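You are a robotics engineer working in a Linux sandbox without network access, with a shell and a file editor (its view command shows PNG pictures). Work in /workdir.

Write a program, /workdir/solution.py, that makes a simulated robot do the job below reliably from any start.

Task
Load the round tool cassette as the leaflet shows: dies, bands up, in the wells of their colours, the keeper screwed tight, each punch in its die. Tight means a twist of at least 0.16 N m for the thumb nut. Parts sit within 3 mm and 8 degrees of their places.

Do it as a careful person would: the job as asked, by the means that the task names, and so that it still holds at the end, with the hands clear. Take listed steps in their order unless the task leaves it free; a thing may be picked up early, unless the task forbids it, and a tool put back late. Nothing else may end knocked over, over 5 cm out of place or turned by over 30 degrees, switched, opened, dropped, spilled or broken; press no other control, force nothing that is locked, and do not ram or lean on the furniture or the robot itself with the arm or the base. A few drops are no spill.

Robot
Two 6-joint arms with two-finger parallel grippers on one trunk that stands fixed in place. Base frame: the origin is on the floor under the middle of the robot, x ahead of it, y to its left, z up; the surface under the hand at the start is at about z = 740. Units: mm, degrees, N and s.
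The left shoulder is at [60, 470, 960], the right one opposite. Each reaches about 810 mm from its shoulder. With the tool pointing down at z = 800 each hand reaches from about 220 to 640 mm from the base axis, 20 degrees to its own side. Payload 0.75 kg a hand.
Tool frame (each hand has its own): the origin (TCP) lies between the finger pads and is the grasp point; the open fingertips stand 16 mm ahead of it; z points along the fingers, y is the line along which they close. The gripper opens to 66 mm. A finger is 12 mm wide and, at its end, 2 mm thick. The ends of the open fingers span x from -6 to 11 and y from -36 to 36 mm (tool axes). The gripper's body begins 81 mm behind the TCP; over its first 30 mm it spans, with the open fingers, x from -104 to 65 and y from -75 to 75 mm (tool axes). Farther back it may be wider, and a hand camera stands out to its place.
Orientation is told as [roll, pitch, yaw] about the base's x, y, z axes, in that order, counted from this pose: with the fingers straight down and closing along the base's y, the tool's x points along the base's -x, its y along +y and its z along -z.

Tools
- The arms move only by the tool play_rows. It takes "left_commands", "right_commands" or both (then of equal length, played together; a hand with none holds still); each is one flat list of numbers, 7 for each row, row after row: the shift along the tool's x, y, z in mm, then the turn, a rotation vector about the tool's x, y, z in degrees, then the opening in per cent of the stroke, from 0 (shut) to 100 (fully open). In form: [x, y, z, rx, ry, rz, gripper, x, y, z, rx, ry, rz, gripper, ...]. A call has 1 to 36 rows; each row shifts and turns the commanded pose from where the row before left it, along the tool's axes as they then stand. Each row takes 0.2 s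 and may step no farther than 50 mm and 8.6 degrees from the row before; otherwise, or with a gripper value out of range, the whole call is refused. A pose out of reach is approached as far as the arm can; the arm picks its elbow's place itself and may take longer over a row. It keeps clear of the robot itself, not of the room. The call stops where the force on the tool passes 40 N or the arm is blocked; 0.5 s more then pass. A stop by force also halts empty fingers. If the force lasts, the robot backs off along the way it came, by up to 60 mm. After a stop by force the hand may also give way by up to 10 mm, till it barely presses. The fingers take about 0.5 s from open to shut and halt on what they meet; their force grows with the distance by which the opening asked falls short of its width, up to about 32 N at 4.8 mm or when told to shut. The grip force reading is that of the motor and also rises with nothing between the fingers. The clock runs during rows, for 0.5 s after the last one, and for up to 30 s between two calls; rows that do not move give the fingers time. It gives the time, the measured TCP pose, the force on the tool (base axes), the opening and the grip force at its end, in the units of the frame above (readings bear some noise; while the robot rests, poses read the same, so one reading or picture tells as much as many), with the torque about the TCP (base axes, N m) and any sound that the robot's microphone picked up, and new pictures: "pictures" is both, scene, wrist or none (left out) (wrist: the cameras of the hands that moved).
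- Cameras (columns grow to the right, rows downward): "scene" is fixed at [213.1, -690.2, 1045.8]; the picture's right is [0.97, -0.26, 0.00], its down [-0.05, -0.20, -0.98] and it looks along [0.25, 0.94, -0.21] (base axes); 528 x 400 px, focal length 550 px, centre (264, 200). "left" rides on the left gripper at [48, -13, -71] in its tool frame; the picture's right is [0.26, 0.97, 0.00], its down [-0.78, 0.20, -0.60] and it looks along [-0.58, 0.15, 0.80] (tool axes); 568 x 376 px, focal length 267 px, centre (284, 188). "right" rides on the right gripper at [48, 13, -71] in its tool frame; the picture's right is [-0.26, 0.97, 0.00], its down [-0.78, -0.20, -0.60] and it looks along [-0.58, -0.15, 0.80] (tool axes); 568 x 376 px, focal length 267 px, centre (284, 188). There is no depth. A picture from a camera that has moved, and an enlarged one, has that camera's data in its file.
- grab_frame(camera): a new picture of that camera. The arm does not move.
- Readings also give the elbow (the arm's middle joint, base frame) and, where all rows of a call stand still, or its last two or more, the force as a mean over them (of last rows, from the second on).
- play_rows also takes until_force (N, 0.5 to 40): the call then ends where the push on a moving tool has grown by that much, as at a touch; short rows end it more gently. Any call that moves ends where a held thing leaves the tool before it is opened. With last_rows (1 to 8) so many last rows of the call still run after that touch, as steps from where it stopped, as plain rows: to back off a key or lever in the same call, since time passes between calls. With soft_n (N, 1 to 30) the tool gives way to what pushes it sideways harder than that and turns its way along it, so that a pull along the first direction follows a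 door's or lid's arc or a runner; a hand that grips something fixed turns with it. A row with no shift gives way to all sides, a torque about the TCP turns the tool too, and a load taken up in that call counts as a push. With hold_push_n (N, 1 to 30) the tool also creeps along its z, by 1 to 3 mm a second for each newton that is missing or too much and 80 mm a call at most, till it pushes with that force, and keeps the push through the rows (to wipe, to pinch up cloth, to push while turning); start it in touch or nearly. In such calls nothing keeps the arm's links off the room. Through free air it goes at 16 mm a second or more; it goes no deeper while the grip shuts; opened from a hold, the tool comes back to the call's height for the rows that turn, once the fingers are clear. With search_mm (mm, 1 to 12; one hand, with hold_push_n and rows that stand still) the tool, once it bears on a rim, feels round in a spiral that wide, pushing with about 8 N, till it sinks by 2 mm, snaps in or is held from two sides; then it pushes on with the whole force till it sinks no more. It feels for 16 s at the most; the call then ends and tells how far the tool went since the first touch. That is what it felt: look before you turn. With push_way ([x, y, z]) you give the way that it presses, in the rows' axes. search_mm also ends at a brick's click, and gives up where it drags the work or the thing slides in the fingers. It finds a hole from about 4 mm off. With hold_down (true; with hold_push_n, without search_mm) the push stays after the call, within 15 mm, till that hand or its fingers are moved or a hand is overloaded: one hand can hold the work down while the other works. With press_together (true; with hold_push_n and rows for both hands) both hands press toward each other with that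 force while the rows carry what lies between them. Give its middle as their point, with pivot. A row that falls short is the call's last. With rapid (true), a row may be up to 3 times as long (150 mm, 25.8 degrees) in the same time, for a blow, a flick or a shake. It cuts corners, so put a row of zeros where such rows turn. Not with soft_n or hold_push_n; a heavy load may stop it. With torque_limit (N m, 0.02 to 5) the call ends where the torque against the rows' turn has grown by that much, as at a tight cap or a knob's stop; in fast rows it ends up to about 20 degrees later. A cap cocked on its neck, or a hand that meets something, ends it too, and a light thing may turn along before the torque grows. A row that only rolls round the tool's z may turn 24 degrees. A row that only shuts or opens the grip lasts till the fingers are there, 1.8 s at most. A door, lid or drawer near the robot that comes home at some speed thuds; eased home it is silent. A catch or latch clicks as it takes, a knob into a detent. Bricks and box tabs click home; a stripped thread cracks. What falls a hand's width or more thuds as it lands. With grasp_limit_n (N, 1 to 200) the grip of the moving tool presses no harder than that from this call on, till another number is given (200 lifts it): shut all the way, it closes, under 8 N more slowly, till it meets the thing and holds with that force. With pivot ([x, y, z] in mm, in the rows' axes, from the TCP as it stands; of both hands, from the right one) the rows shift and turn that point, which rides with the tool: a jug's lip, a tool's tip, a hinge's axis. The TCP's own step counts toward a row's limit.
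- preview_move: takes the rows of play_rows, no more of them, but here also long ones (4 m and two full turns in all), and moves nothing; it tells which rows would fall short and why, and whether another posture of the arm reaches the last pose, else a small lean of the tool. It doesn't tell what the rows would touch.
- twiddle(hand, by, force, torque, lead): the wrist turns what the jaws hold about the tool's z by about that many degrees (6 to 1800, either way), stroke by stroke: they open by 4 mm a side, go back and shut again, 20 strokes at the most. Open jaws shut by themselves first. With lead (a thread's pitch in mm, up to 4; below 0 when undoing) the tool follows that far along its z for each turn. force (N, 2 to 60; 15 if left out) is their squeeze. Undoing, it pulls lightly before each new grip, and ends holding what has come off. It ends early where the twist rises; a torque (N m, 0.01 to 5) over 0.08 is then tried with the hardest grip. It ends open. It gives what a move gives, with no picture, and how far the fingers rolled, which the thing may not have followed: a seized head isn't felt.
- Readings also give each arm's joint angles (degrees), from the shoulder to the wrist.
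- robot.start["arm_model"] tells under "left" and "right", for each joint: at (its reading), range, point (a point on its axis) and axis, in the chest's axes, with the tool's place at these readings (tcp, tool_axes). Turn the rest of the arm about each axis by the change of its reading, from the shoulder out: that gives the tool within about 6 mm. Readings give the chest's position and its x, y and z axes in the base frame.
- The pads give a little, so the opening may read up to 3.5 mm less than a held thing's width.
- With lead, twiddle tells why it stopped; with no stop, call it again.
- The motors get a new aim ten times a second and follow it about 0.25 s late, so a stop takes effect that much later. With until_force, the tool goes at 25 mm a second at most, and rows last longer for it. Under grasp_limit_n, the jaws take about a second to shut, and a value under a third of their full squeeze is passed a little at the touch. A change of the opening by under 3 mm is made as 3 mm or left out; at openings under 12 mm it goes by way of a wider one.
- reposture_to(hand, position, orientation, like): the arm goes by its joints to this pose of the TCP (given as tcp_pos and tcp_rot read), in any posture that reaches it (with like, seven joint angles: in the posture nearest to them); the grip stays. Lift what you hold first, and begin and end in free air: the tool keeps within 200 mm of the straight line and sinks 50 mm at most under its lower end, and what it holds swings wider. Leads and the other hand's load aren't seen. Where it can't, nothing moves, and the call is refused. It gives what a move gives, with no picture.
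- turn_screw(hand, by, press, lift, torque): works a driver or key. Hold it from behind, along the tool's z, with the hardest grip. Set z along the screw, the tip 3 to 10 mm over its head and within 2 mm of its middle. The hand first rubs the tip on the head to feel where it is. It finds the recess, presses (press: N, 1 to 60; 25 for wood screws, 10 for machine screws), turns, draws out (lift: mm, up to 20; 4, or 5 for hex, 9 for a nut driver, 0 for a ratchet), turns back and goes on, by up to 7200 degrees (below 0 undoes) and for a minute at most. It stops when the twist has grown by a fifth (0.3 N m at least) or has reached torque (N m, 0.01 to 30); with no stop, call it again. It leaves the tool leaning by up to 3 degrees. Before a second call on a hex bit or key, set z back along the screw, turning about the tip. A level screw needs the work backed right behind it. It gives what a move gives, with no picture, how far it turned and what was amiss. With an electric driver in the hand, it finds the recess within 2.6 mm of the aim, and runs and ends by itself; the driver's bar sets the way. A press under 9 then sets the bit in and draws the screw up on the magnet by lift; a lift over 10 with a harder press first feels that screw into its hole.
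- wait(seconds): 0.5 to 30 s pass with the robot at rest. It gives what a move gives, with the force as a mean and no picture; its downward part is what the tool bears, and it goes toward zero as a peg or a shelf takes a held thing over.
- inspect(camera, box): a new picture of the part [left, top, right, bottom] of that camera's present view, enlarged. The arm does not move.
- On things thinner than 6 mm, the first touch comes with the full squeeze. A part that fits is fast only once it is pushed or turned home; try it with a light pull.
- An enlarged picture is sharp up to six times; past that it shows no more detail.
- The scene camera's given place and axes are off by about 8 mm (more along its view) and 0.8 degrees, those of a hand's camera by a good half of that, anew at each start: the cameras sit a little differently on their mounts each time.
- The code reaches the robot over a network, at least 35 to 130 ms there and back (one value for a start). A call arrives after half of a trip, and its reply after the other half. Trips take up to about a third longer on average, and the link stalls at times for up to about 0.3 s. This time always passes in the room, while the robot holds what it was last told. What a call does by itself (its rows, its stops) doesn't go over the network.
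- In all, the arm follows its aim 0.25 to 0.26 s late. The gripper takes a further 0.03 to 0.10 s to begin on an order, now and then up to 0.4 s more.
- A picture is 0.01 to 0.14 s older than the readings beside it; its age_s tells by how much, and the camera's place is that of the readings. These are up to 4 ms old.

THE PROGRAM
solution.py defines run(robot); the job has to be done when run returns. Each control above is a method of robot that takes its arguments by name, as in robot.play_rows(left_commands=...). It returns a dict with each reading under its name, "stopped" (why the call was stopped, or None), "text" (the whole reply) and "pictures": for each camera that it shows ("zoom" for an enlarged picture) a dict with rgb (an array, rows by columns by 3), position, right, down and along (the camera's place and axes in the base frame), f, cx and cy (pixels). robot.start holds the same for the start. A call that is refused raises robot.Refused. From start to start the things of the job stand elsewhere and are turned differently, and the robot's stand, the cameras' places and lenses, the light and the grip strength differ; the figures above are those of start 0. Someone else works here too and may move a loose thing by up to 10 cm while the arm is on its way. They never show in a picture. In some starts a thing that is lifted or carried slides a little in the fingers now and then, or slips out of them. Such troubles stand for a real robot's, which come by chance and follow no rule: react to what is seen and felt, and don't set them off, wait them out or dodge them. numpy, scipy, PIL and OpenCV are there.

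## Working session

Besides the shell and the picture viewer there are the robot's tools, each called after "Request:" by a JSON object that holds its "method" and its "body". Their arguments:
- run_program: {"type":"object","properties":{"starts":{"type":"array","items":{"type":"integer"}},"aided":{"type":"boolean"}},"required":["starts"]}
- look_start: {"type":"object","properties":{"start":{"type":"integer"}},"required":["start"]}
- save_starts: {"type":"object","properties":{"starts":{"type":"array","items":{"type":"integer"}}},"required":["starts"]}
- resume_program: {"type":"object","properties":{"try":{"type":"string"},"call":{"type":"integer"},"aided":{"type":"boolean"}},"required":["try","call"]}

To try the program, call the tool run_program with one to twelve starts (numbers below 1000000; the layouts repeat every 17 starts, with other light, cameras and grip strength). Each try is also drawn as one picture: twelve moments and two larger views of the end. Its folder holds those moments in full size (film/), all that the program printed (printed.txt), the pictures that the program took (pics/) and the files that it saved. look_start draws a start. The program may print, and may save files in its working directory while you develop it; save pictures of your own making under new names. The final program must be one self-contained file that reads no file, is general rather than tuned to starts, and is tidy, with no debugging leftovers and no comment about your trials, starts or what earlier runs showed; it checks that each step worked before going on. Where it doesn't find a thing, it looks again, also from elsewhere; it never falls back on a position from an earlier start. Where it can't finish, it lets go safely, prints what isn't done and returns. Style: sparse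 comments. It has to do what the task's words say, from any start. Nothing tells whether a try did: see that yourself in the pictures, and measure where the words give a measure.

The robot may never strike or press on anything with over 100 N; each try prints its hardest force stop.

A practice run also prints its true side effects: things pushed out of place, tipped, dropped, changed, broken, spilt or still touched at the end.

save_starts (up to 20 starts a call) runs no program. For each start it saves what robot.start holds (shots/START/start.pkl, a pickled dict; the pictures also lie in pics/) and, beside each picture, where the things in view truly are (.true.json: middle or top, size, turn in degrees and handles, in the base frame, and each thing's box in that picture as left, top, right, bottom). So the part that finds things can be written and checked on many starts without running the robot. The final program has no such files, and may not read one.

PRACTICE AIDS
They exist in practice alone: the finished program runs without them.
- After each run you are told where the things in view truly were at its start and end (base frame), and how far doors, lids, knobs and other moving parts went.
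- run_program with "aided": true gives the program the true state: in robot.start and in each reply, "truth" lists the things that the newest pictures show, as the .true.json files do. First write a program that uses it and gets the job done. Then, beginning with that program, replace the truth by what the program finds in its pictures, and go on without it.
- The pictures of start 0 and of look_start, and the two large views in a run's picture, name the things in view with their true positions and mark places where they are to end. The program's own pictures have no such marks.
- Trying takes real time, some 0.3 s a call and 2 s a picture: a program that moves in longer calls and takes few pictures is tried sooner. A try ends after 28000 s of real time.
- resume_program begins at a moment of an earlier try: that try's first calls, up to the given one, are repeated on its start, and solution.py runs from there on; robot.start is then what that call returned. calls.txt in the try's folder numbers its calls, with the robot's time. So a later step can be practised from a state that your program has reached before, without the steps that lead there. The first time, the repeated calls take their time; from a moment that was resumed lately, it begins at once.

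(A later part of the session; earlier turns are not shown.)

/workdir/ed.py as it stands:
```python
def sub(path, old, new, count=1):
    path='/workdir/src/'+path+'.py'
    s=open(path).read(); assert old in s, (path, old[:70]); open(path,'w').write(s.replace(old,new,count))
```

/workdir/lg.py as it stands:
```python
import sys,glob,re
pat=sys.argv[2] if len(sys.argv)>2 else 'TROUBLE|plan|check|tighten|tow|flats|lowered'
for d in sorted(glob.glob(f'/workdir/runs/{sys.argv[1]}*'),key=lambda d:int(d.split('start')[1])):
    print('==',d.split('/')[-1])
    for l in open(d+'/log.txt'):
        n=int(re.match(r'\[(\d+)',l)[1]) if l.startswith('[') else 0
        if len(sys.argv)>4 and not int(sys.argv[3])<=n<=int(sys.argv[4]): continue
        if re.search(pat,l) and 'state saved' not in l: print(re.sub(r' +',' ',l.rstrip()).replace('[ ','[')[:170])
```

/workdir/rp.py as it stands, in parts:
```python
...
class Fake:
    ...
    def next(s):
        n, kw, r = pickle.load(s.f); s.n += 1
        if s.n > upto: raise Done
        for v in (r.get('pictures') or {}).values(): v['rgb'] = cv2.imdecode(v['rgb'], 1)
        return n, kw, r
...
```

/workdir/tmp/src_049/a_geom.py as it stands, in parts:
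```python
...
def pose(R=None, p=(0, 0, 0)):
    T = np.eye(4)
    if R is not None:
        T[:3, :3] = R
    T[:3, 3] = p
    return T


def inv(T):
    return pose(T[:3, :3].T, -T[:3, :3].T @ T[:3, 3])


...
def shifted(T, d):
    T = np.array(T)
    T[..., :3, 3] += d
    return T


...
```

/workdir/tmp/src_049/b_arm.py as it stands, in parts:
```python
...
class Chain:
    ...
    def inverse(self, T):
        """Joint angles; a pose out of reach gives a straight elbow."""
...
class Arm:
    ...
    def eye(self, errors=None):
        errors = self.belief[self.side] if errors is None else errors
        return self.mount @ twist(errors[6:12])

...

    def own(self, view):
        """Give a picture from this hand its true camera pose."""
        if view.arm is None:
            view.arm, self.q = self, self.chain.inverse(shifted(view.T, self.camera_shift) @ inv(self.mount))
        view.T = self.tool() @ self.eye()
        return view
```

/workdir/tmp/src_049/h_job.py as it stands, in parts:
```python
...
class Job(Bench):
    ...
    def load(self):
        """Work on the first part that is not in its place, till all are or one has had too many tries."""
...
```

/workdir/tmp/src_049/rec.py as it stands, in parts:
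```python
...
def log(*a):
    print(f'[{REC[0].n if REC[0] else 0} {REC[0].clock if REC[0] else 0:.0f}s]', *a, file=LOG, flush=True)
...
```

```bash
cd /workdir; python3 lg.py 051 'lowered|stirred|fit base|held' | cut -c1-130 | head -150
```

```text
== 051_start2009
[49 58s] fit base 0 0.85 miss [-0.83 -2.69 1.06 0.11 0.12 0.05] surprise 1.3
[50 58s] held red die 0.7 [0.07 -0.05 -0.06 -0.03 -0.05 -0.02] gap 33.5
[52 60s] fit base 0 0.81 miss [0.03 0.02 0.34 -0.17 0.14 0.17] surprise 1.0
[53 60s] held red die 0.7 [-0.07 0.01 0.04 0.03 0.13 0.02] gap 33.5
[55 64s] lowered 4.0 [1.47 0.37 11.61] [-4.8, 1.8, 16.8]
[56 68s] lowered 4.0 [2.89 0.32 11.96] [11.7, -4.0, 0.9]
[57 73s] lowered 4.0 [3.11 0.21 11.87] [10.8, -3.0, 3.7]
[61 77s] fit base 0 0.81 miss [-0.16 -0.1 0.07 -0.11 0.13 0.09] surprise 0.9
[62 77s] held red die 0.7 [-0.17 0.35 0.16 1.08 0.46 0.02] gap 33.5
[66 83s] lowered 4.0 [1.75 -0.67 11.45] [-2.1, -0.9, 16.2]
[67 87s] stirred [0.96 0.26 11.86] [15.3, -3.4, -2.7]
[67 87s] lowered 4.0 [0.96 0.26 11.86] [15.3, -3.4, -2.7]
[68 92s] stirred [0.36 -0.39 11.79] [7.6, -3.0, -2.9]
[68 92s] lowered 4.0 [0.36 -0.39 11.79] [7.6, -3.0, -2.9]
[69 96s] stirred [0.16 -0.88 11.96] [12.1, -3.6, -3.8]
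[69 96s] lowered 4.0 [0.16 -0.88 11.96] [12.1, -3.6, -3.8]
[73 100s] fit base 0 0.81 miss [-0.24 0.19 0.56 -0.07 0.06 0.06] surprise 1.1
[74 100s] held red die 0.71 [-0.19 0.34 0.14 1.03 0.56 -0.02] gap 33.5
[82 111s] lowered 4.0 [1.58 -0.41 11.66] [-0.2, -0.3, 17.3]
[83 115s] lowered 4.0 [4.59 -0.61 12.1 ] [13.1, -2.6, 1.0]
[84 120s] lowered 4.0 [4.41 -0.78 12.11] [13.8, -3.8, -1.2]
[88 124s] fit base 0 0.81 miss [0.15 0.3 0.02 -0.01 -0.13 0.01] surprise 1.2
[89 124s] held red die 0.7 [-0.08 0.23 0.15 0.56 0.11 0.01] gap 33.5
[93 130s] lowered 4.0 [1.96 0.13 11.78] [-1.8, -1.4, 17.9]
[94 134s] stirred [1.29 0.07 12.32] [11.9, -2.8, -2.3]
[94 134s] lowered 4.0 [1.29 0.07 12.32] [11.9, -2.8, -2.3]
[95 139s] stirred [1.84 0.09 12.32] [9.9, -3.5, -1.6]
[95 139s] lowered 4.0 [1.84 0.09 12.32] [9.9, -3.5, -1.6]
[96 143s] stirred [-0.1 -3.06 8.89] [15.5, -6.1, -8.3]
[97 144s] lowered 4.0 [0.32 -3.08 3.6 ] [-12.3, -0.3, 3.4]
[101 148s] fit base 0 0.8 miss [0.1 0.04 0.25 0.01 -0.07 0.06] surprise 0.6
[102 148s] held red die 0.71 [-0.36 0.42 0.25 1.31 1.08 -0.03] gap 33.5
[106 155s] lowered 4.0 [1.86 0.63 12.14] [-6.7, 1.3, 17.5]
[107 159s] lowered 4.0 [4.68 0.34 12.29] [12.1, -2.8, -1.2]
[108 163s] lowered 4.0 [5.23 -0.5 12.3 ] [12.8, -4.3, -0.3]
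[112 167s] fit base 0 0.8 miss [0.07 0.26 -0.02 0.1 -0.1 0.01] surprise 1.0
[113 167s] held red die 0.72 [-0.1 0.11 -0.05 0.33 0.33 -0.02] gap 33.5
[119 176s] lowered 4.0 [4.12 -0.39 12.08] [-6.8, 2.4, 12.3]
[120 180s] stirred [1.25 0.66 12.63] [10.8, -2.9, -2.5]
[120 180s] lowered 4.0 [1.25 0.66 12.63] [10.8, -2.9, -2.5]
[121 184s] stirred [1.3 -0.31 12.65] [12.4, -2.3, -4.6]
[121 184s] lowered 4.0 [1.3 -0.31 12.65] [12.4, -2.3, -4.6]
[122 189s] stirred [-0.6 -1.27 12.48] [12.6, -4.5, -3.3]
[122 189s] lowered 4.0 [-0.6 -1.27 12.48] [12.6, -4.5, -3.3]
[126 193s] fit base 0 0.8 miss [0.19 -0.01 0.59 -0.02 0.05 0.37] surprise 1.9
[127 193s] held red die 0.69 [-0.12 0.21 0.08 0.6 0.37 -0.01] gap 33.5
[129 196s] lowered 4.0 [3.36 0.04 12.16] [1.2, 0.8, 17.2]
[130 200s] lowered 4.0 [5.21 0.08 12.62] [11.3, -3.2, 0.6]
[131 205s] lowered 4.0 [5.66 0.91 12.71] [12.9, -3.9, -0.3]
[135 209s] fit base 0 0.79 miss [-0.11 0.15 0.01 -0.04 0.14 0.32] surprise 1.4
[136 209s] held red die 0.68 [-0.16 0.23 0.12 0.68 0.48 -0.02] gap 33.5
[144 220s] lowered 4.0 [3.18 0.1 12.09] [-1.6, 0.3, 18.6]
[145 225s] stirred [2.1 0.71 12.62] [10.8, -2.4, -2.8]
[145 225s] lowered 4.0 [2.1 0.71 12.62] [10.8, -2.4, -2.8]
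[146 229s] stirred [1.66 0.69 12.6 ] [13.2, -3.5, -2.8]
[146 229s] lowered 4.0 [1.66 0.69 12.6 ] [13.2, -3.5, -2.8]
[147 233s] stirred [2.96 -1.31 12.49] [15.5, -3.8, -3.8]
[147 233s] lowered 4.0 [2.96 -1.31 12.49] [15.5, -3.8, -3.8]
[151 237s] fit base 0 0.79 miss [-0.43 0.21 0. 0.1 -0.07 0.18] surprise 1.7
[152 237s] held red die 0.71 [-0.15 0.09 0.01 0.32 0.46 -0.01] gap 33.5
[160 248s] lowered 4.0 [2.23 -0.19 11.88] [-1.3, 2.0, 16.8]
[161 253s] lowered 4.0 [3.72 -0.14 12.04] [14.2, -2.9, -3.5]
[162 257s] lowered 4.0 [4.28 -0.25 12.04] [12.2, -1.9, -1.7]
[166 261s] fit base 0 0.79 miss [-0.09 0.18 0.32 0.16 -0.19 0.16] surprise 1.3
[167 261s] held red die 0.72 [-0.23 0.28 0.19 0.78 0.63 -0.01] gap 33.5
[169 265s] lowered 4.0 [2.45 0.14 11.86] [-3.5, 1.1, 18.3]
[170 269s] stirred [1.2 -0.92 12.37] [14.6, -3.5, -3.5]
[170 269s] lowered 4.0 [1.2 -0.92 12.37] [14.6, -3.5, -3.5]
[171 273s] stirred [0.7 -2.45 12.3 ] [12.3, -2.8, -5.1]
[171 273s] lowered 4.0 [0.7 -2.45 12.3 ] [12.3, -2.8, -5.1]
[172 278s] stirred [0.61 -2.72 11.99] [13.0, -4.2, -4.2]
[172 278s] lowered 4.0 [0.61 -2.72 11.99] [13.0, -4.2, -4.2]
[176 281s] fit base 0 0.8 miss [-0.17 0.07 0.24 0.1 -0.15 0.09] surprise 1.2
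[177 281s] held red die 0.75 [-0.48 0.56 0.15 1.81 1.55 -0.03] gap 33.5
[185 293s] lowered 4.0 [1.84 -2.06 10.47] [-12.6, 1.0, 14.7]
[186 297s] lowered 4.0 [1.43 -3.13 4.88] [15.4, -5.5, -8.9]
[190 301s] fit base 0 0.8 miss [0.49 -0.38 -0.03 0.08 -0.11 -0.57] surprise 2.7
[191 301s] held red die 0.75 [-1.33 1.61 0.62 5.52 4.53 -0.05] gap 33.5
[195 308s] lowered 4.0 [1.86 -0.73 11.96] [-5.1, 0.7, 18.6]
[196 312s] stirred [1.27 -0.35 12.45] [10.5, -2.2, -5.9]
[196 312s] lowered 4.0 [1.27 -0.35 12.45] [10.5, -2.2, -5.9]
[197 316s] stirred [1.36 -0.12 12.37] [9.7, -2.8, -3.8]
[197 316s] lowered 4.0 [1.36 -0.12 12.37] [9.7, -2.8, -3.8]
[198 320s] stirred [-1.53 -1.21 8.29] [12.0, -2.8, -9.0]
[199 322s] lowered 4.0 [-0.87 -1.14 3.81] [-13.2, 1.5, 6.2]
[203 326s] fit base 0 0.79 miss [1.61 -1.44 0.11 0.14 0.06 -1.73] surprise 8.2
[204 326s] held red die 0.71 [-0.34 0.58 0.24 1.92 1.08 -0.02] gap 33.5
[206 330s] lowered 4.0 [-0.08 -0.29 5.27] [3.1, 0.0, 4.8]
[210 333s] fit base 0 0.77 miss [0.03 0.11 0.33 0.22 0.08 0.03] surprise 1.3
[211 333s] held red die 0.69 [0.02 -0. -0.03 0.02 0.01 -0.01] gap 33.5
[219 345s] lowered 4.0 [0.05 -0.19 5.04] [2.0, -0.2, 4.8]
[223 349s] fit base 0 0.77 miss [-0.4 -0. 0.15 0.14 0.04 -0.04] surprise 1.4
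[224 349s] held red die 0.7 [0.01 -0.02 0. -0.04 0. -0.01] gap 33.5
[226 352s] lowered 4.0 [3.32 -0.26 12.17] [-4.5, 4.0, 18.7]
[227 357s] lowered 4.0 [6.18 -0.82 12.83] [11.8, -2.2, -2.3]
[228 361s] lowered 4.0 [6.48 -0.61 12.73] [13.5, -1.5, -1.8]
[232 365s] fit base 0 0.76 miss [-0.03 0.33 0.3 0.19 -0.04 0.04] surprise 1.0
[233 365s] held red die 0.69 [-0.15 0.01 0.23 -0.29 0.32 -0.01] gap 33.5
[237 371s] lowered 4.0 [3.39 -1.17 12.35] [-9.1, 1.4, 17.8]
[238 376s] stirred [2.43 0.75 12.85] [7.1, -1.7, -7.3]
[238 376s] lowered 4.0 [2.43 0.75 12.85] [7.1, -1.7, -7.3]
[239 380s] stirred [0.83 0.21 12.95] [12.1, -3.0, -8.7]
[239 380s] lowered 4.0 [0.83 0.21 12.95] [12.1, -3.0, -8.7]
[240 384s] stirred [-0.24 -0.45 9.1 ] [13.1, -2.7, -10.2]
[241 385s] lowered 4.0 [-0.27 -0.97 4.43] [-1.0, 0.5, 5.8]
```

```bash
cd /workdir && cat > t42.py <<'EOF'
import sys, glob, pickle, numpy as np
from scipy.spatial.transform import Rotation as R
np.set_printoptions(precision=2, suppress=True, linewidth=200)
def read(r, s):
    return R.from_euler('xyz', r[s + '_tcp_rot'], degrees=True).as_matrix() @ np.diag([-1., 1, -1]), np.array(r[s + '_tcp_pos'])
for d in sorted(glob.glob(f'runs/{sys.argv[1]}*')):
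    f = open(d + '/log.pkl', 'rb'); last = {}; rows = {'left': [], 'right': []}; k = 0
    while k < 260:
        try: n, kw, r = pickle.load(f)
        except Exception: break
        k += 1
        for s in rows:
            if s + '_tcp_pos' in r: last[s] = read(r, s)
        for name, p in (r.get('pictures') or {}).items():
            s = kw.get('camera', name)
            if s in rows:
                Rm, t = last[s]
                nominal = t + Rm @ (48, -12.6 * (1 if s == 'left' else -1), -71.1)
                dd = np.array(p['position']) - nominal
                rows[s].append(np.r_[k - 1, dd, Rm.T @ dd, np.degrees(np.arctan2(Rm[1, 1], Rm[0, 1])) - 90, Rm.T @ p['along']])
    for s, a in rows.items():
        a = np.array(a)
        if len(sys.argv) > 2 and s == 'left': print(a[:45])
        print(d[5:], s, len(a), 'start', a[0, 1:4], 'base-frame median', np.median(a[:, 1:4], 0), 'sd', a[:, 1:4].std(0), 'tool-frame sd', a[:, 4:7].std(0))
EOF
python3 t42.py 050 v; python3 t42.py 043
```

```text
[[  0.    -2.6    0.57  -0.77   2.59   0.56   0.8   -0.1   -0.58   0.15   0.8 ]
 [  2.    -2.7    0.57  -0.87   2.69   0.56   0.9   -0.1   -0.58   0.15   0.8 ]
 [  7.    -2.71   0.74  -0.94   2.71   0.72   0.93  -0.1   -0.58   0.15   0.8 ]
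 [  8.    -2.81   0.84  -0.94   2.81   0.82   0.93  -0.1   -0.58   0.15   0.8 ]
 [  9.    -2.91   0.94  -1.04   2.91   0.92   1.03  -0.1   -0.58   0.15   0.8 ]
 [ 10.    -2.91   0.94  -1.04   2.91   0.92   1.03  -0.1   -0.58   0.15   0.8 ]
 [ 11.    -3.01   1.04  -1.04   3.01   1.02   1.03  -0.1   -0.58   0.15   0.8 ]
 [ 12.    -3.01   1.04  -1.04   3.01   1.02   1.03  -0.1   -0.58   0.15   0.8 ]
 [ 13.    -3.11   1.04  -1.04   3.11   1.02   1.03  -0.1   -0.58   0.15   0.8 ]
 [ 15.    -2.65   0.52  -1.13   2.72   0.62   0.88   1.23  -0.58   0.15   0.8 ]
 [ 16.    -2.55   0.42  -1.13   2.62   0.52   0.9    1.23  -0.58   0.15   0.8 ]
 [ 17.    -2.35   0.32  -1.03   2.42   0.41   0.82   1.23  -0.58   0.15   0.8 ]
 [ 18.    -2.25   0.32  -0.93   2.31   0.4    0.72   1.23  -0.58   0.15   0.8 ]
 [ 19.    -2.15   0.22  -0.93   2.21   0.3    0.74   1.23  -0.58   0.15   0.8 ]
 [ 20.    -1.95   0.22  -1.03   2.02   0.3    0.85   1.23  -0.58   0.15   0.8 ]
 [ 22.    -1.73   0.46  -1.57   2.1    0.48   1.02  -0.63  -0.58   0.15   0.8 ]
 [ 37.    -2.7    0.26  -1.09   2.72   0.23   1.05  -1.11  -0.58   0.15   0.8 ]
 [ 38.    -2.8    0.26  -1.29   2.82   0.23   1.25  -1.11  -0.58   0.15   0.8 ]
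 [ 39.    -2.8    0.26  -1.39   2.82   0.23   1.35  -1.11  -0.58   0.15   0.8 ]
 [ 41.    -2.21   2.73  -0.96   3.53   0.16   0.86 -48.52  -0.58   0.15   0.8 ]
 [ 43.    -2.2    2.82  -1.14   3.61   0.13   1.04 -50.01  -0.58   0.15   0.8 ]
 [ 47.    -2.13   2.65  -0.67   3.42   0.06   0.59 -50.31  -0.58   0.16   0.8 ]
 [ 49.    -1.72   3.47  -1.07   3.91  -0.     0.94 -63.47  -0.58   0.15   0.8 ]
 [ 50.    -1.82   3.47  -1.17   3.96  -0.09   1.04 -63.47  -0.58   0.15   0.8 ]
 [ 52.    -1.93   3.22  -0.91   3.76  -0.32   0.81 -63.79  -0.58   0.15   0.8 ]
 [ 53.    -2.03   3.12  -1.01   3.72  -0.46   0.91 -63.79  -0.58   0.15   0.8 ]
 [ 63.    -1.83   3.42  -1.     3.91  -0.18   0.84 -63.92  -0.58   0.15   0.8 ]
 [ 65.    -1.75   3.17  -1.23   3.66  -0.18   1.08 -63.55  -0.58   0.15   0.8 ]
 [ 66.    -1.85   3.07  -1.23   3.61  -0.31   1.08 -63.55  -0.58   0.15   0.8 ]
 [ 68.    -2.09   3.42  -1.78   4.06  -0.4    1.61 -63.65  -0.58   0.15   0.8 ]
 [ 69.    -2.19   3.42  -1.98   4.11  -0.5    1.81 -63.65  -0.58   0.15   0.8 ]
 [ 77.    -1.86   3.18  -1.29   3.73  -0.28   1.1  -63.62  -0.58   0.15   0.8 ]
 [ 79.    -1.61   3.26  -0.88   3.68   0.01   0.69 -63.35  -0.58   0.15   0.8 ]
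 [ 80.    -1.51   3.26  -0.78   3.63   0.1    0.6  -63.35  -0.58   0.15   0.8 ]
 [ 82.    -2.01   3.41  -1.65   4.02  -0.32   1.44 -63.99  -0.58   0.15   0.8 ]
 [ 83.    -2.11   3.41  -1.75   4.07  -0.41   1.53 -63.99  -0.58   0.15   0.8 ]
 [ 95.    -2.13   3.15  -1.08   3.83  -0.51   0.82 -63.1   -0.58   0.15   0.8 ]
 [ 97.    -1.86   3.21  -1.2    3.77  -0.24   0.95 -63.35  -0.58   0.15   0.8 ]
 [ 98.    -1.96   3.21  -1.2    3.81  -0.33   0.95 -63.35  -0.58   0.15   0.8 ]
 [100.    -1.83   3.11  -1.25   3.67  -0.26   1.03 -63.45  -0.58   0.15   0.8 ]
 [101.    -1.93   3.21  -1.35   3.81  -0.31   1.12 -63.45  -0.58   0.15   0.8 ]
 [107.    -2.01   3.45  -1.3    4.07  -0.28   0.99 -63.4   -0.58   0.15   0.8 ]
 [109.    -1.66   3.1   -1.63   3.62   0.     1.37 -61.91  -0.58   0.15   0.8 ]
 [115.    -1.88   3.11  -1.08   3.72  -0.19   0.73 -62.1   -0.58   0.15   0.8 ]
 [117.    -1.84   3.37  -1.38   3.89   0.     1.24 -61.63  -0.58   0.15   0.8 ]]
050_start2009 left 93 start [-2.6   0.57 -0.77] base-frame median [-1.95  3.17 -1.2 ] sd [0.36 1.08 0.26] tool-frame sd [0.5  0.37 0.25]
050_start2009 right 10 start [ 0.63 -0.22 -0.04] base-frame median [ 0.59 -0.25  0.09] sd [0.15 0.15 0.09] tool-frame sd [0.15 0.15 0.11]
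043_start321 left 57 start [-1.2   0.96  1.02] base-frame median [-1.07  1.2   1.05] sd [0.2  0.22 0.18] tool-frame sd [0.41 0.92 0.19]
043_start321 right 45 start [ 1.53 -0.2  -1.39] base-frame median [ 1.53  0.06 -1.16] sd [0.75 0.52 0.24] tool-frame sd [0.45 0.51 0.24]
043_start332 left 51 start [-0.5   0.84  0.5 ] base-frame median [-0.59  1.02  0.73] sd [0.37 0.31 0.24] tool-frame sd [0.5  0.7  0.24]
043_start332 right 40 start [ 2.45 -0.76 -3.01] base-frame median [ 2.26  0.15 -2.89] sd [1.57 1.06 0.36] tool-frame sd [0.39 0.46 0.15]
043_start341 left 73 start [-1.35  0.17  0.77] base-frame median [-1.62  0.3   0.94] sd [0.19 0.16 0.21] tool-frame sd [0.65 0.82 0.25]
043_start341 right 17 start [0.45 0.42 0.1 ] base-frame median [0.43 0.52 0.21] sd [0.11 0.19 0.11] tool-frame sd [0.14 0.34 0.1 ]
043_start342 left 80 start [ 0.9  -1.26  1.1 ] base-frame median [ 0.87 -1.34  1.09] sd [0.3  0.18 0.19] tool-frame sd [0.82 0.72 0.22]
043_start342 right 22 start [-0.97  0.03  0.01] base-frame median [-0.71  0.04  0.05] sd [0.31 0.25 0.2 ] tool-frame sd [0.34 0.26 0.23]
043_start343 left 78 start [0.73 0.65 0.99] base-frame median [0.57 0.91 0.72] sd [0.26 0.2  0.2 ] tool-frame sd [0.61 0.77 0.2 ]
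043_start343 right 11 start [ 0.2  -0.46  0.12] base-frame median [ 0.2  -0.36  0.06] sd [0.16 0.23 0.18] tool-frame sd [0.24 0.22 0.15]
043_start344 left 71 start [-0.7  -0.84  0.92] base-frame median [-0.58 -0.96  0.59] sd [0.28 0.21 0.21] tool-frame sd [0.56 0.56 0.22]
043_start344 right 12 start [0.05 0.49 0.13] base-frame median [-0.47  0.48 -0.1 ] sd [0.27 0.22 0.15] tool-frame sd [0.25 0.21 0.14]
043_start345 left 53 start [ 0.98 -0.79  0.79] base-frame median [ 1.08 -0.59  0.69] sd [0.26 0.17 0.28] tool-frame sd [0.79 0.66 0.35]
043_start345 right 27 start [-0.57 -0.21  0.36] base-frame median [-0.47 -0.09 -0.03] sd [0.29 0.2  0.23] tool-frame sd [0.31 0.25 0.2 ]
043_start346 left 82 start [ 1.13 -0.93  1.19] base-frame median [ 1.11 -1.06  0.94] sd [0.26 0.2  0.16] tool-frame sd [0.89 0.53 0.31]
043_start346 right 8 start [-0.73 -0.04 -0.15] base-frame median [-0.71  0.07  0.02] sd [0.21 0.12 0.1 ] tool-frame sd [0.23 0.13 0.13]
043_start347 left 83 start [-0.62  0.62  0.6 ] base-frame median [-0.8   0.91  0.74] sd [0.27 0.22 0.17] tool-frame sd [0.72 0.56 0.17]
043_start347 right 13 start [ 0.33  0.16 -0.01] base-frame median [ 0.43  0.16 -0.01] sd [0.12 0.13 0.16] tool-frame sd [0.12 0.13 0.14]
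043_start348 left 70 start [ 1.18 -0.46  1.12] base-frame median [ 1.24 -0.32  0.9 ] sd [0.39 0.23 0.33] tool-frame sd [0.66 0.7  0.34]
043_start348 right 32 start [-0.37 -0.26  0.  ] base-frame median [-0.48 -0.29  0.1 ] sd [0.25 0.37 0.29] tool-frame sd [0.32 0.4  0.27]
043_start349 left 50 start [-0.2   1.77  1.13] base-frame median [-0.17  1.63  1.1 ] sd [0.31 0.42 0.24] tool-frame sd [0.68 0.89 0.19]
043_start349 right 45 start [ 0.53 -0.36  0.  ] base-frame median [ 0.53 -0.35  0.05] sd [0.38 0.44 0.19] tool-frame sd [0.58 0.59 0.19]
043_start355 left 52 start [-1.3  -0.42  1.24] base-frame median [-1.32 -0.42  0.92] sd [0.33 0.25 0.29] tool-frame sd [0.66 0.48 0.3 ]
043_start355 right 51 start [ 0.23  0.45 -0.14] base-frame median [0.23 0.53 0.13] sd [0.32 0.42 0.28] tool-frame sd [0.47 0.61 0.26]
```

```bash
cd /workdir && cat > t43.py <<'EOF'
import sys, glob, pickle, numpy as np
from scipy.spatial.transform import Rotation as R
np.set_printoptions(precision=2, suppress=True, linewidth=200)
d = glob.glob(f'runs/{sys.argv[1]}*')[0]
f = open(d + '/log.pkl', 'rb')
for k in range(70):
    n, kw, r = pickle.load(f)
    if k in (7, 8): print(n, list(r.keys()), r['text'][:600])
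    p = next(iter((r.get('pictures') or {}).values()), None)
    if k == 0: p = r['pictures']['left']
    if k < 24 or k > 46: print(k, n, r.get('clock'), r.get('left_tcp_pos'), r.get('left_tcp_rot'), r.get('left_joint angles'), p and (p['position'], p['along']))
EOF
python3 t43.py 050 | cut -c1-900; grep -n "camera_shift\|\.own(\|\.mount" src/*.py; grep -n "class View" -A32 src/c_vision.py
```

```text
0 start 0.0 [353.0, 286.2, 1049.3] [0.2, 0.5, -0.1] [32.0, -2.2, 0.0, 94.6, 0.1, 88.1, 31.9] (array([ 303.,  274., 1120.]), array([ 0.57,  0.16, -0.81]))
1 play_rows 1.8 [353.0, 286.2, 1049.3] [0.2, 0.5, -0.1] [32.0, -2.2, 0.0, 94.6, 0.1, 88.1, 31.9] None
2 inspect None None None None (array([ 302.9,  274. , 1119.9]), array([ 0.57,  0.16, -0.81]))
3 play_rows 3.5 [353.0, 286.3, 1049.2] [0.2, 0.5, -0.1] [32.0, -2.2, 0.0, 94.7, 0.1, 88.1, 31.9] None
4 inspect None None None None (array([ 234.6,  -57. , 1151.4]), array([ 0.57, -0.16, -0.8 ]))
5 play_rows 7.3 [352.9, 286.3, 1049.1] [0.2, 0.5, -0.1] [32.0, -2.2, 0.0, 94.7, 0.1, 88.1, 31.9] None
6 play_rows 9.6 [250.9, 219.9, 949.5] [0.5, -0.3, -0.1] [53.0, -4.1, 0.0, 116.5, -0.5, 67.9, 53.0] None
grab_frame ['stopped', 'text', 'taken', 'truth', 'pictures'] taken
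7 grab_frame None None None None (array([ 199.8,  207.5, 1019.3]), array([ 0.58,  0.16, -0.8 ]))
inspect ['stopped', 'text', '2.20 times; it has an f, cx and cy of its own', 'truth', 'pictures'] 2.20 times; it has an f, cx and cy of its own
8 inspect None None None None (array([ 199.7,  207.6, 1019.3]), array([ 0.58,  0.16, -0.8 ]))
9 inspect None None None None (array([ 199.6,  207.7, 1019.2]), array([ 0.58,  0.16, -0.8 ]))
10 inspect None None None None (array([ 199.6,  207.7, 1019.2]), array([ 0.58,  0.16, -0.8 ]))
11 inspect None None None None (array([ 199.5,  207.8, 1019.2]), array([ 0.58,  0.16, -0.8 ]))
12 inspect None None None None (array([ 199.5,  207.8, 1019.2]), array([ 0.58,  0.16, -0.8 ]))
13 inspect None None None None (array([ 199.4,  207.8, 1019.2]), array([ 0.58,  0.16, -0.8 ]))
14 play_rows 15.3 [383.4, 217.4, 948.0] [-2.0, -4.8, 1.4] [38.8, 9.8, 0.0, 99.4, -1.7, 66.0, 40.6] None
15 grab_frame None None None None (array([ 327.2,  206.5, 1014.1]), array([ 0.64,  0.14, -0.76]))
16 inspect None None None None (array([ 327.3,  206.4, 1014.1]), array([ 0.64,  0.14, -0.76]))
17 inspect None None None None (array([ 327.5,  206.3, 1014.2]), array([ 0.64,  0.14, -0.76]))
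18 inspect None None None None (array([ 327.6,  206.3, 1014.3]), array([ 0.64,  0.14, -0.76]))
19 inspect None None None None (array([ 327.7,  206.2, 1014.3]), array([ 0.64,  0.14, -0.76]))
20 inspect None None None None (array([ 327.9,  206.2, 1014.2]), array([ 0.64,  0.14, -0.76]))
21 play_rows 20.7 [474.8, 221.0, 952.7] [-1.2, -15.9, -0.3] [34.2, 17.6, 0.0, 88.5, -8.9, 60.3, 37.1] None
22 grab_frame None None None None (array([ 407.3,  210.7, 1006.6]), array([ 0.78,  0.13, -0.62]))
23 play_rows 24.8 [272.0, 439.7, 1093.8] [-0.7, -2.9, -25.9] [6.7, -28.7, 0.0, 110.7, 1.6, 95.4, -19.1] None
47 inspect None None None None (array([258.9, 261.4, 880.1]), array([ 0.5 , -0.36, -0.79]))
48 play_rows 57.4 [483.0, 358.4, 847.3] [0.9, -2.0, -63.5] [14.4, 24.4, 0.0, 98.3, 1.1, 55.4, -49.8] None
49 inspect None None None None (array([446.5, 400.9, 915.4]), array([ 0.42, -0.47, -0.78]))
50 inspect None None None None (array([446.4, 400.9, 915.3]), array([ 0.42, -0.47, -0.78]))
51 play_rows 59.6 [486.0, 367.3, 801.9] [0.5, -1.5, -63.8] [13.2, 29.8, 0.0, 99.3, 1.1, 49.6, -51.4] None
52 inspect None None None None (array([450.2, 409.4, 870.7]), array([ 0.41, -0.47, -0.79]))
53 inspect None None None None (array([450.1, 409.3, 870.6]), array([ 0.41, -0.47, -0.79]))
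54 play_rows 61.8 [485.4, 367.1, 790.9] [1.1, -1.4, -63.7] [13.4, 30.8, 0.0, 100.2, 0.5, 47.3, -50.6] None
55 play_rows 62.8 [484.9, 365.7, 803.6] [1.1, -1.8, -63.5] [13.5, 29.2, 0.0, 100.0, 0.8, 48.8, -50.6] None
56 play_rows 64.3 [484.8, 364.9, 790.3] [1.1, -1.7, -63.6] [13.6, 30.8, 0.0, 100.3, 0.8, 47.0, -50.5] None
57 play_rows 65.3 [484.0, 366.3, 803.1] [1.0, -1.6, -63.4] [13.5, 29.2, 0.0, 100.1, 0.7, 48.9, -50.5] None
58 play_rows 66.8 [485.0, 366.2, 790.2] [1.4, -1.9, -63.8] [13.5, 30.7, 0.0, 100.6, 0.7, 46.5, -50.8] None
59 play_rows 68.4 [489.1, 365.3, 786.6] [2.0, -2.4, -63.8] [13.5, 31.3, 0.0, 100.3, 0.7, 45.3, -50.8] None
60 play_rows 72.7 [490.0, 365.3, 786.9] [2.0, -2.3, -63.9] [13.5, 31.4, 0.0, 100.0, 0.7, 45.5, -50.9] None
61 play_rows 77.0 [489.5, 365.6, 786.8] [2.2, -2.3, -64.0] [13.5, 31.3, 0.0, 100.3, 0.5, 45.3, -50.8] None
62 play_rows 79.4 [490.0, 366.2, 847.4] [2.1, -2.2, -64.0] [13.4, 24.6, 0.0, 97.9, 0.4, 54.5, -50.8] None
63 inspect None None None None (array([452.3, 408.5, 915.1]), array([ 0.43, -0.47, -0.77]))
64 play_rows 81.3 [485.0, 366.9, 848.4] [1.2, -2.2, -63.6] [13.3, 24.1, 0.0, 98.6, 1.0, 55.1, -51.0] None
65 inspect None None None None (array([448.1, 409.2, 916.1]), array([ 0.42, -0.47, -0.78]))
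66 inspect None None None None (array([448. , 409.1, 916.1]), array([ 0.42, -0.47, -0.78]))
67 play_rows 84.0 [486.3, 364.9, 803.9] [1.4, -2.2, -63.7] [13.5, 29.1, 0.0, 100.1, 1.1, 48.3, -50.9] None
68 inspect None None None None (array([448.9, 407.4, 871. ]), array([ 0.42, -0.47, -0.78]))
69 inspect None None None None (array([448.8, 407.4, 870.8]), array([ 0.42, -0.47, -0.78]))
src/b_arm.py:133:        self.mount = pose(self.read[:3, :3].T @ camera[:3, :3], (48.0, -12.6 * self.sign, -71.1))
src/b_arm.py:134:        self.camera_shift = (self.read @ self.mount - camera)[:3, 3]
src/b_arm.py:164:        return self.mount @ twist(errors[6:12])
src/b_arm.py:285:        return self.own(View(picture, self.gains))
src/b_arm.py:290:            view.arm, self.q = self, self.chain.inverse(shifted(view.T, self.camera_shift) @ inv(self.mount))
src/f_bench.py:57:        wide = arm.own(View(self.robot.start['pictures'][arm.side], arm.gains)), fingers_shape(arm.gap)
src/f_bench.py:114:        return arm.own(view) if self.accept(view, part, *self.match(view, part, reach)) else None
src/g_find.py:147:            view = arm.own(view)
src/g_find.py:161:            for at in self.fallen(arm.own(view), part, [entry[3] for entry in likely[:3]]):
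16:class View:
17-    """A picture, with `T`, the best guess of where its camera stood."""
18-
19-    def __init__(self, picture, gains=(1, 1, 1)):
20-        self.rgb = np.asarray(picture['rgb'], np.float32) * np.float32(gains)
21-        self.f, self.c = picture['f'], np.array([picture['cx'], picture['cy']])
22-        axes = np.array([picture['right'], picture['down'], picture['along']], float).T
23-        self.T = pose(Rotation.from_matrix(axes).as_matrix(), picture['position'])
24-        self.size = np.array(self.rgb.shape[1::-1])
25-        self.smooth = cv2.GaussianBlur(self.rgb, (0, 0), 0.8)
26-        self.arm, self.blockers, self.maps = None, [], {}
27-
28-    def pixel(self, Y):
29-        return self.f * Y[..., :2] / np.maximum(Y[..., 2:], 1e-3) + self.c
30-
31-    def project(self, X):
32-        return self.pixel(apply(inv(self.T), X))
33-
34-    def ray(self, uv):
35-        uv = np.asarray(uv, float)
36-        return np.concatenate([(uv - self.c) / self.f, np.ones(uv.shape[:-1] + (1,))], -1) @ self.T[:3, :3].T
37-
38-    def on_level(self, uv, z):
39-        d = self.ray(uv)
40-        return self.T[:3, 3] + d * ((z - self.T[2, 3]) / np.minimum(d[..., 2:], -1e-3))
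41-
42-    def inside(self, uv, margin=2):
43-        return np.all((uv > margin) & (uv < self.size - margin), axis=-1)
44-
45-    def colours(self, uv):
46-        grid = (uv.reshape(-1, uv.shape[-2], 2) - 0.5).astype(np.float32)
47-        found = cv2.remap(self.smooth, grid, None, cv2.INTER_LINEAR, borderMode=cv2.BORDER_REPLICATE)
48-        return found.reshape(uv.shape[:-1] + (3,))
```

```bash
cd /workdir && cat > t44.py <<'EOF'
import sys, glob, pickle, numpy as np
from scipy.spatial.transform import Rotation as R
np.set_printoptions(precision=2, suppress=True, linewidth=200)
def read(r, s):
    return R.from_euler('xyz', r[s + '_tcp_rot'], degrees=True).as_matrix() @ np.diag([-1., 1, -1]), np.array(r[s + '_tcp_pos'])
for run in sys.argv[1:]:
  for d in sorted(glob.glob(f'runs/{run}*')):
    f = open(d + '/log.pkl', 'rb'); last = {}; data = {'left': [], 'right': []}
    while True:
        try: n, kw, r = pickle.load(f)
        except Exception: break
        for s in data:
            if s + '_commands' in kw or n in ('start', 'wait'): last[s] = read(r, s)
        for name, p in (r.get('pictures') or {}).items():
            s = kw.get('camera', name)
            if s in data: data[s].append((*last[s], R.from_matrix(np.array([p['right'], p['down'], p['along']]).T).as_matrix(), np.array(p['position'])))
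    for s, rows in data.items():
        if len(rows) < 30: continue
        m = np.array([48, -12.6 * (1 if s == 'left' else -1), -71.1]); M = rows[0][0].T @ rows[0][2]; b0 = rows[0][1] + rows[0][0] @ m - rows[0][3]
        N = np.c_[np.diag([0.02] * 3 + [0.08] * 3), np.zeros(6)]; old, new, rots = [], [], []
        for Rr, t, Rc, c in rows:
            Rt = Rc @ M.T; H = np.c_[Rr, np.eye(3)]
            N += H.T @ np.c_[H, t - c + Rt @ m]
            old.append(c + b0 - Rt @ m - t); new.append(c + H @ np.linalg.solve(N[:, :6], N[:, 6]) - Rt @ m - t); rots.append(R.from_matrix(Rt @ Rr.T).as_rotvec(degrees=True))
        rms = lambda a: np.sqrt(np.square(a).mean(0))
        print(d[5:], s, len(rows), 'old', rms(old), 'new', rms(new), 'max', np.abs(new).max().round(2), 'rot mean', np.mean(rots, 0), 'sd', np.std(rots, 0), 'a,b', np.linalg.solve(N[:, :6], N[:, 6]))
EOF
python3 t44.py 050 043
```

```text
050_start2009 left 303 old [1.28 2.28 0.6 ] new [0.17 0.17 0.23] max 1.0 rot mean [ 0.02  0.01 -0.03] sd [0.04 0.04 0.03] a,b [-2.7   0.86 -2.14 -0.01 -1.36 -1.02]
043_start321 left 57 old [0.28 0.33 0.2 ] new [0.18 0.19 0.17] max 0.53 rot mean [ 0.   -0.01 -0.03] sd [0.03 0.04 0.03] a,b [ 0.05  0.24  0.07  0.93 -1.38 -0.99]
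043_start321 right 75 old [0.81 0.78 0.36] new [0.24 0.41 0.22] max 1.06 rot mean [-0.01 -0.01 -0.03] sd [0.07 0.04 0.03] a,b [ 0.85  0.16 -1.58 -0.73 -0.14 -0.29]
043_start332 left 60 old [0.4  0.38 0.36] new [0.33 0.32 0.26] max 0.84 rot mean [0.   0.   0.02] sd [0.06 0.06 0.03] a,b [-0.13  0.22 -0.16  0.42 -1.15 -0.91]
043_start332 right 57 old [1.53 2.24 0.8 ] new [0.18 0.24 0.16] max 0.53 rot mean [-0.03 -0.03 -0.02] sd [0.06 0.05 0.05] a,b [ 1.95  0.47 -3.31 -0.58  0.07 -0.39]
043_start341 left 104 old [0.36 0.18 0.29] new [0.17 0.16 0.2 ] max 1.02 rot mean [-0.03  0.   -0.03] sd [0.04 0.04 0.04] a,b [-0.02  0.12 -0.09  1.58 -0.31 -1.07]
043_start342 left 100 old [0.28 0.21 0.2 ] new [0.25 0.17 0.2 ] max 0.74 rot mean [-0.02 -0.02  0.05] sd [0.04 0.05 0.04] a,b [-0.    0.04 -0.61 -0.89  1.31 -1.72]
043_start342 right 30 old [0.4  0.3  0.26] new [0.2  0.27 0.23] max 0.67 rot mean [ 0.06 -0.03 -0.01] sd [0.06 0.04 0.03] a,b [ 0.03 -0.02 -0.39  0.79 -0.14 -0.43]
043_start343 left 134 old [0.28 0.3  0.32] new [0.22 0.16 0.19] max 0.7 rot mean [-0.03  0.01  0.02] sd [0.05 0.04 0.04] a,b [ 0.01  0.17 -0.64 -0.65 -1.   -1.37]
043_start344 left 99 old [0.34 0.27 0.31] new [0.24 0.19 0.21] max 0.81 rot mean [-0.03 -0.1  -0.02] sd [0.09 0.1  0.03] a,b [-0.01 -0.02 -0.14  0.48  1.04 -0.84]
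043_start345 left 124 old [0.23 0.28 0.32] new [0.19 0.15 0.26] max 1.15 rot mean [ 0.02  0.05 -0.03] sd [0.04 0.05 0.04] a,b [-0.12  0.2  -0.16 -1.13  0.49 -0.79]
043_start345 right 33 old [0.33 0.26 0.39] new [0.24 0.2  0.22] max 0.73 rot mean [ 0.01 -0.03  0.  ] sd [0.04 0.05 0.05] a,b [-0.18 -0.1  -0.29  0.3   0.14 -0.36]
043_start346 left 83 old [0.31 0.23 0.34] new [0.22 0.2  0.18] max 0.8 rot mean [ 0.04  0.03 -0.03] sd [0.04 0.06 0.04] a,b [-0.04  0.33 -0.14 -1.21  0.8  -1.04]
043_start347 left 111 old [0.29 0.31 0.26] new [0.22 0.21 0.19] max 0.96 rot mean [-0.05 -0.05 -0.01] sd [0.06 0.05 0.04] a,b [-0.07 -0.   -0.32  0.74 -0.82 -1.08]
043_start347 right 92 old [0.23 0.2  0.19] new [0.17 0.14 0.17] max 0.96 rot mean [-0.04 -0.01 -0.02] sd [0.05 0.05 0.03] a,b [-0.08 -0.11 -0.26 -0.52  0.01 -0.3 ]
043_start348 left 98 old [0.42 0.26 0.38] new [0.31 0.22 0.31] max 1.99 rot mean [ 0.   -0.05  0.03] sd [0.05 0.05 0.03] a,b [-0.13  0.22 -0.76 -1.47  0.2  -1.66]
043_start348 right 45 old [0.27 0.4  0.32] new [0.18 0.36 0.27] max 0.76 rot mean [-0.01 -0.05  0.03] sd [0.06 0.04 0.04] a,b [-0.36 -0.56 -1.07  0.03  0.58 -1.21]
043_start349 left 67 old [0.32 0.38 0.25] new [0.26 0.36 0.25] max 0.93 rot mean [ 0.02 -0.04  0.01] sd [0.04 0.05 0.03] a,b [ 0.14  0.1  -0.1   0.15 -1.85 -1.16]
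043_start349 right 53 old [0.46 0.37 0.26] new [0.36 0.34 0.23] max 0.89 rot mean [-0.02 -0.03 -0.03] sd [0.07 0.12 0.14] a,b [-0.13 -0.23 -0.59 -0.68  0.42 -0.62]
043_start355 left 52 old [0.36 0.28 0.41] new [0.27 0.26 0.3 ] max 1.19 rot mean [ 0.02 -0.05 -0.04] sd [0.04 0.05 0.04] a,b [ 0.07  0.38 -0.57  1.17  0.14 -1.55]
043_start355 right 83 old [0.32 0.48 0.48] new [0.25 0.4  0.3 ] max 1.01 rot mean [ 0.07 -0.03 -0.03] sd [0.05 0.09 0.05] a,b [-0.06 -0.17 -0.24 -0.3  -0.6  -0.46]
```

```bash
cd /workdir && python3 - <<'EOF'
from ed import sub
sub('b_arm', "        self.camera_shift = (self.read @ self.mount - camera)[:3, 3]\n",
 "        self.shift_sums = np.c_[np.diag([0.02, 0.02, 0.02, 0.08, 0.08, 0.08]), np.zeros(6)]\n")
sub('b_arm', '''    def own(self, view):
        """Give a picture from this hand its true camera pose."""
        if view.arm is None:
            view.arm, self.q = self, self.chain.inverse(shifted(view.T, self.camera_shift) @ inv(self.mount))
''', '''    def reading_at(self, camera):
        """The tool's reading that goes with a camera's given pose. The two differ by one shift that is fixed
        in the hand and one that is fixed in the room; both are fitted to all pictures so far."""
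        T, ways = camera @ inv(self.mount), np.c_[self.read[:3, :3], np.eye(3)]
        self.shift_sums += ways.T @ np.c_[ways, (self.read - T)[:3, 3]]
        return shifted(T, ways @ np.linalg.solve(self.shift_sums[:, :6], self.shift_sums[:, 6]))

    def own(self, view):
        """Give a picture from this hand its true camera pose."""
        if view.arm is None:
            view.arm, self.q = self, self.chain.inverse(self.reading_at(view.T))
''')
EOF
sed -n 130,193p src/g_find.py; ./build.sh exp3.py
```

```text
        bench = self.bench
        if part.last is None or part not in bench.loading or bench.base.state == 'lost':
            return []
        if part is bench.keeper:
            pixels = [view.project(bench.base.T[:3, 3] + 45 * EZ), view.project(np.r_[part.last[:2], TABLE + 30]), *likely]
        else:
            known = [p for p in bench.parts if p.state == 'loose' and p is not bench.base]
            pixels = [pixel for pixel in view.patches(part.colour or 'brass', 25, 2500)
                      if all(norm(view.on_level(pixel, p.middle[2]) - p.middle) > p.size for p in known)]
        points = [view.on_level(pixel, TABLE + 40) for pixel in pixels if view.inside(pixel, 25)]
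        near = [at for at in points if norm((at - view.T[:3, 3])[:2]) < 240 and norm((at - part.last)[:2]) < 200
                and at[0] < bench.wall + 40]
        return sorted(near, key=lambda at: norm(at - part.last))[:3]

    def scan(self, view, thorough):
        bench, arm = self.bench, view.arm
        for part in self.lost():
            view = arm.own(view)
            shape, ways = bench.shape_of(part), self.ways(part)
            if part is bench.keeper:
                shape, ways = keeper_shape(holes=False), ways[:1]
            ranked = [(*best[0], cue) for cue in self.cues(view, part)
                      for best in [self.guesses(view, part, cue, shape, ways)] if best]
            likely = []
            for score, place, yaw, pitch, (_, point, reach) in sorted(ranked, key=lambda guess: -guess[0]):
                at = place + rot(EZ * yaw) @ part.rest(pitch)[:3, :3] @ point
                if score > 0.36 and all(norm(place - other[0]) > 20 for other in likely):
                    likely.append((place, point, reach, view.project(at), at[2]))
            for _, point, reach, pixel, level in likely[:3]:
                if part.state == 'lost':
                    self.confirm(arm, part, point, reach, view.on_level(pixel, level))
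            for at in self.fallen(arm.own(view), part, [entry[3] for entry in likely[:3]]):
                if thorough and part.state == 'lost':
                    self.rummage(arm, part, at)

    def viewpoints(self):
        """A hand, poses for it of which the first that it reaches will do, and whether to look for askew parts too."""
        left, right = self.bench.arms
        lasts = [part.last for part in self.lost() if part.last is not None]
        for thorough, last in itertools.product((False, True), lasts):
            arm = min(self.bench.arms, key=lambda a: norm(a.chain.shoulder - last) + 150 * (a.load is not None))
            outward = bearing(last - arm.chain.shoulder)
            for turn, aside in ((0, 0), (45, 40), (-45, 40), (0, -90)):
                at = np.r_[last[:2], TABLE + 20] + aside * heading(outward + 2 * turn)
                axes = [hand_axes(outward + turn * k, lean) for lean in range(0, 41, 10) for k in (1, 0.4)]
                yield arm, [pose(R, at - R @ (-25, 0, 165)) for R in axes], thorough
        for shift in (0, 110, -110):
            rows = [(250 + abs(shift) / 3, 0), (380 - abs(shift) / 3, 5), (470, 15 + abs(shift) / 10)]
            for arm, y, order in ((left, 220 + shift, rows), (right, -130 - shift, rows[::-1])):
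                for x, lean in order:
                    yield arm, [pose(hand_axes(0, lean + more), (x, y, TABLE + 210)) for more in (0, 10, 20, 30)], True

    def survey(self, wanted):
        """Look from one place after another, first where lost parts were last, till the wanted ones are found."""
        for arm, poses, thorough in self.viewpoints():
            if all(part.state != 'lost' for part in wanted):
                return
            T = next((T for T in poses if arm.reaches(T)), None)
            if T is not None:
                arm.opening = arm.opening if arm.load else arm.STROKE
                self.bench.travel(arm, T)
                self.scan(arm.look(), thorough)
```

Request:
{"method": "resume_program", "body": {"try": "050_start2009", "call": 47, "aided": true}}

```text
start 2009: the program ran to its end; ended at 309 s after 175 calls; force stops 0; side effects: cas die red is still touched; picture: runs/052_start2009/film.png
truly, at the start (base frame, mm): cassette base middle [484.0, 333.0, 769.0], turned 0.0 degrees; red upsetting die middle [301.0, 233.0, 753.0], turned -171.0 degrees; red upsetting punch middle [505.0, -184.0, 771.0], turned 100.0 degrees; yellow hexagon die middle [336.0, 141.0, 753.0], turned 47.0 degrees; yellow hexagon punch middle [426.0, 191.0, 771.0], turned -128.0 degrees; blue piercing die middle [486.0, 127.0, 753.0], turned -72.0 degrees; blue piercing punch middle [422.0, -117.0, 771.0], turned -150.0 degrees; keeper disc middle [452.0, 5.0, 748.0], turned -75.0 degrees; thumb nut middle [559.0, 148.0, 748.0], turned 147.0 degrees; carbide segment middle [395.0, -287.0, 754.0], turned 110.0 degrees; carbide segment middle [460.0, -287.0, 754.0], turned -110.0 degrees; punch stand middle [560.0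, -35.0, 752.0], turned -90.0 degrees; carbide segment middle [395.0, -345.0, 754.0], turned -10.0 degrees
truly, at the end (base frame, mm): cassette base middle [484.0, 334.0, 769.0], turned -1.0 degrees; red upsetting die middle [487.0, 367.0, 787.0], turned 173.0 degrees; red upsetting punch middle [505.0, -184.0, 771.0], turned 100.0 degrees; yellow hexagon die middle [336.0, 141.0, 753.0], turned 47.0 degrees; yellow hexagon punch middle [426.0, 191.0, 771.0], turned -128.0 degrees; blue piercing die middle [486.0, 127.0, 753.0], turned -72.0 degrees; blue piercing punch middle [422.0, -117.0, 771.0], turned -150.0 degrees; keeper disc middle [452.0, 5.0, 748.0], turned -75.0 degrees; thumb nut middle [559.0, 148.0, 748.0], turned 147.0 degrees; carbide segment middle [395.0, -345.0, 754.0], turned -10.0 degrees; carbide segment middle [395.0, -287.0, 754.0], turned 110.0 degrees; flanged casing middle [465.0, -470.0, 757.0], turned -90.0 degrees; carbide segment middle [460.0, -345.0, 754.0], turned 10.0 degrees; leaflet middle [774.0, 67.0, 873.0], turned -86.0 degrees; punch stand middle [560.0, -35.0, 752.0], turned -90.0 degrees; carbide segment middle [460.0, -287.0, 754.0], turned -110.0 degrees
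lower [0. 0. 0.] True 1 [478.37 322.45]
lower_new [0. 0. 0.] True 1 [478.39 322.23]
lower [0. 0. 0.] True 1 [478.35 322.12]
lower_new [0. 0. 0.] True 3 [478.35 322.17]
lower [1.8 0.  0. ] False 3 [478.35 322.18]
lower_new [1.8 0.  0. ] True 3 [478.23 322.13]
lower [0.9  1.56 0.  ] False 3 [479.27 322.07]
lower_new [0.9  1.56 0.  ] True 5 [479.22 322.04]
lower [-0.9   1.56  0.  ] True 1 [479.21 322.14]
lower_new [-0.9   1.56  0.  ] True 1 [479.21 322.15]
lower [-1.8  0.   0. ] True 1 [479.23 322.17]
lower_new [-1.8  0.   0. ] True 1 [479.22 322.18]
lower [-0.9  -1.56  0.  ] False 3 [479.21 322.19]
lower_new [-0.9  -1.56  0.  ] True 3 [479.2  322.23]
lower [ 0.9  -1.56  0.  ] False 3 [479.21 322.27]
lower_new [ 0.9  -1.56  0.  ] True 4 [479.2  322.25]
```

Request:
{"method": "resume_program", "body": {"try": "043_start348", "call": 113, "aided": true}}

```text
start 348: the program ran to its end; ended at 408 s after 188 calls; force stops 0; side effects: cas die yellow is still touched; picture: runs/053_start348/film.png
truly, at the start (base frame, mm): cassette base middle [383.0, 29.0, 769.0], turned 94.0 degrees; red upsetting die middle [511.0, 175.0, 753.0], turned -127.0 degrees; red upsetting punch middle [423.0, 154.0, 771.0], turned 45.0 degrees; yellow hexagon die middle [519.0, 271.0, 753.0], turned 125.0 degrees; yellow hexagon punch middle [587.0, -174.0, 771.0], turned -79.0 degrees; blue piercing die middle [349.0, 282.0, 753.0], turned 101.0 degrees; blue piercing punch middle [595.0, -216.0, 771.0], turned -73.0 degrees; keeper disc middle [353.0, -140.0, 748.0], turned -177.0 degrees; thumb nut middle [257.0, -57.0, 748.0], turned -54.0 degrees; punch stand middle [510.0, -85.0, 752.0], turned -90.0 degrees; carbide segment middle [345.0, -337.0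, 754.0], turned 110.0 degrees; carbide segment middle [410.0, -337.0, 754.0], turned -110.0 degrees; carbide segment middle [345.0, -395.0, 754.0], turned -10.0 degrees; carbide segment middle [410.0, -395.0, 754.0], turned 10.0 degrees; leaflet middle [709.0, 95.0, 873.0], turned -79.0 degrees
truly, at the end (base frame, mm): cassette base middle [385.0, 28.0, 769.0], turned 94.0 degrees; red upsetting die middle [352.0, 25.0, 759.0], turned -80.0 degrees; red upsetting punch middle [423.0, 154.0, 771.0], turned 45.0 degrees; yellow hexagon die middle [403.0, -1.0, 788.0], turned 124.0 degrees; yellow hexagon punch middle [587.0, -174.0, 771.0], turned -79.0 degrees; blue piercing die middle [349.0, 282.0, 753.0], turned 101.0 degrees; blue piercing punch middle [595.0, -216.0, 771.0], turned -73.0 degrees; keeper disc middle [353.0, -140.0, 748.0], turned -177.0 degrees; thumb nut middle [257.0, -57.0, 748.0], turned -54.0 degrees; punch stand middle [510.0, -85.0, 752.0], turned -90.0 degrees; leaflet middle [709.0, 95.0, 873.0], turned -79.0 degrees; carbide segment middle [410.0, -337.0, 754.0], turned -110.0 degrees; carbide segment middle [345.0, -337.0, 754.0], turned 110.0 degrees; carbide segment middle [475.0, -337.0, 754.0], turned 40.0 degrees; carbide segment middle [345.0, -395.0, 754.0], turned -10.0 degrees; carbide segment middle [410.0, -395.0, 754.0], turned 10.0 degrees
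lower [0. 0. 0.] True 1 [386.39  31.96]
lower_new [0. 0. 0.] True 3 [386.34  31.81]
lower [0. 0. 0.] True 1 [386.32  31.75]
lower_new [0. 0. 0.] True 3 [386.36  31.71]
lower [1.8 0.  0. ] False 3 [386.36  31.68]
lower_new [1.8 0.  0. ] True 1 [386.36  31.51]
lower [0.9  1.56 0.  ] True 1 [386.37  31.36]
lower_new [0.9  1.56 0.  ] True 3 [386.31  31.16]
lower [-0.9   1.56  0.  ] True 2 [386.31  31.13]
lower_new [-0.9   1.56  0.  ] True 1 [386.27  31.02]
lower [-1.8  0.   0. ] True 1 [386.25  30.98]
lower_new [-1.8  0.   0. ] True 1 [386.33  30.95]
lower [-0.9  -1.56  0.  ] True 3 [386.32  30.96]
lower_new [-0.9  -1.56  0.  ] True 1 [385.98  30.72]
lower [ 0.9  -1.56  0.  ] True 2 [385.88  30.65]
lower_new [ 0.9  -1.56  0.  ] True 5 [386.58  29.53]
```

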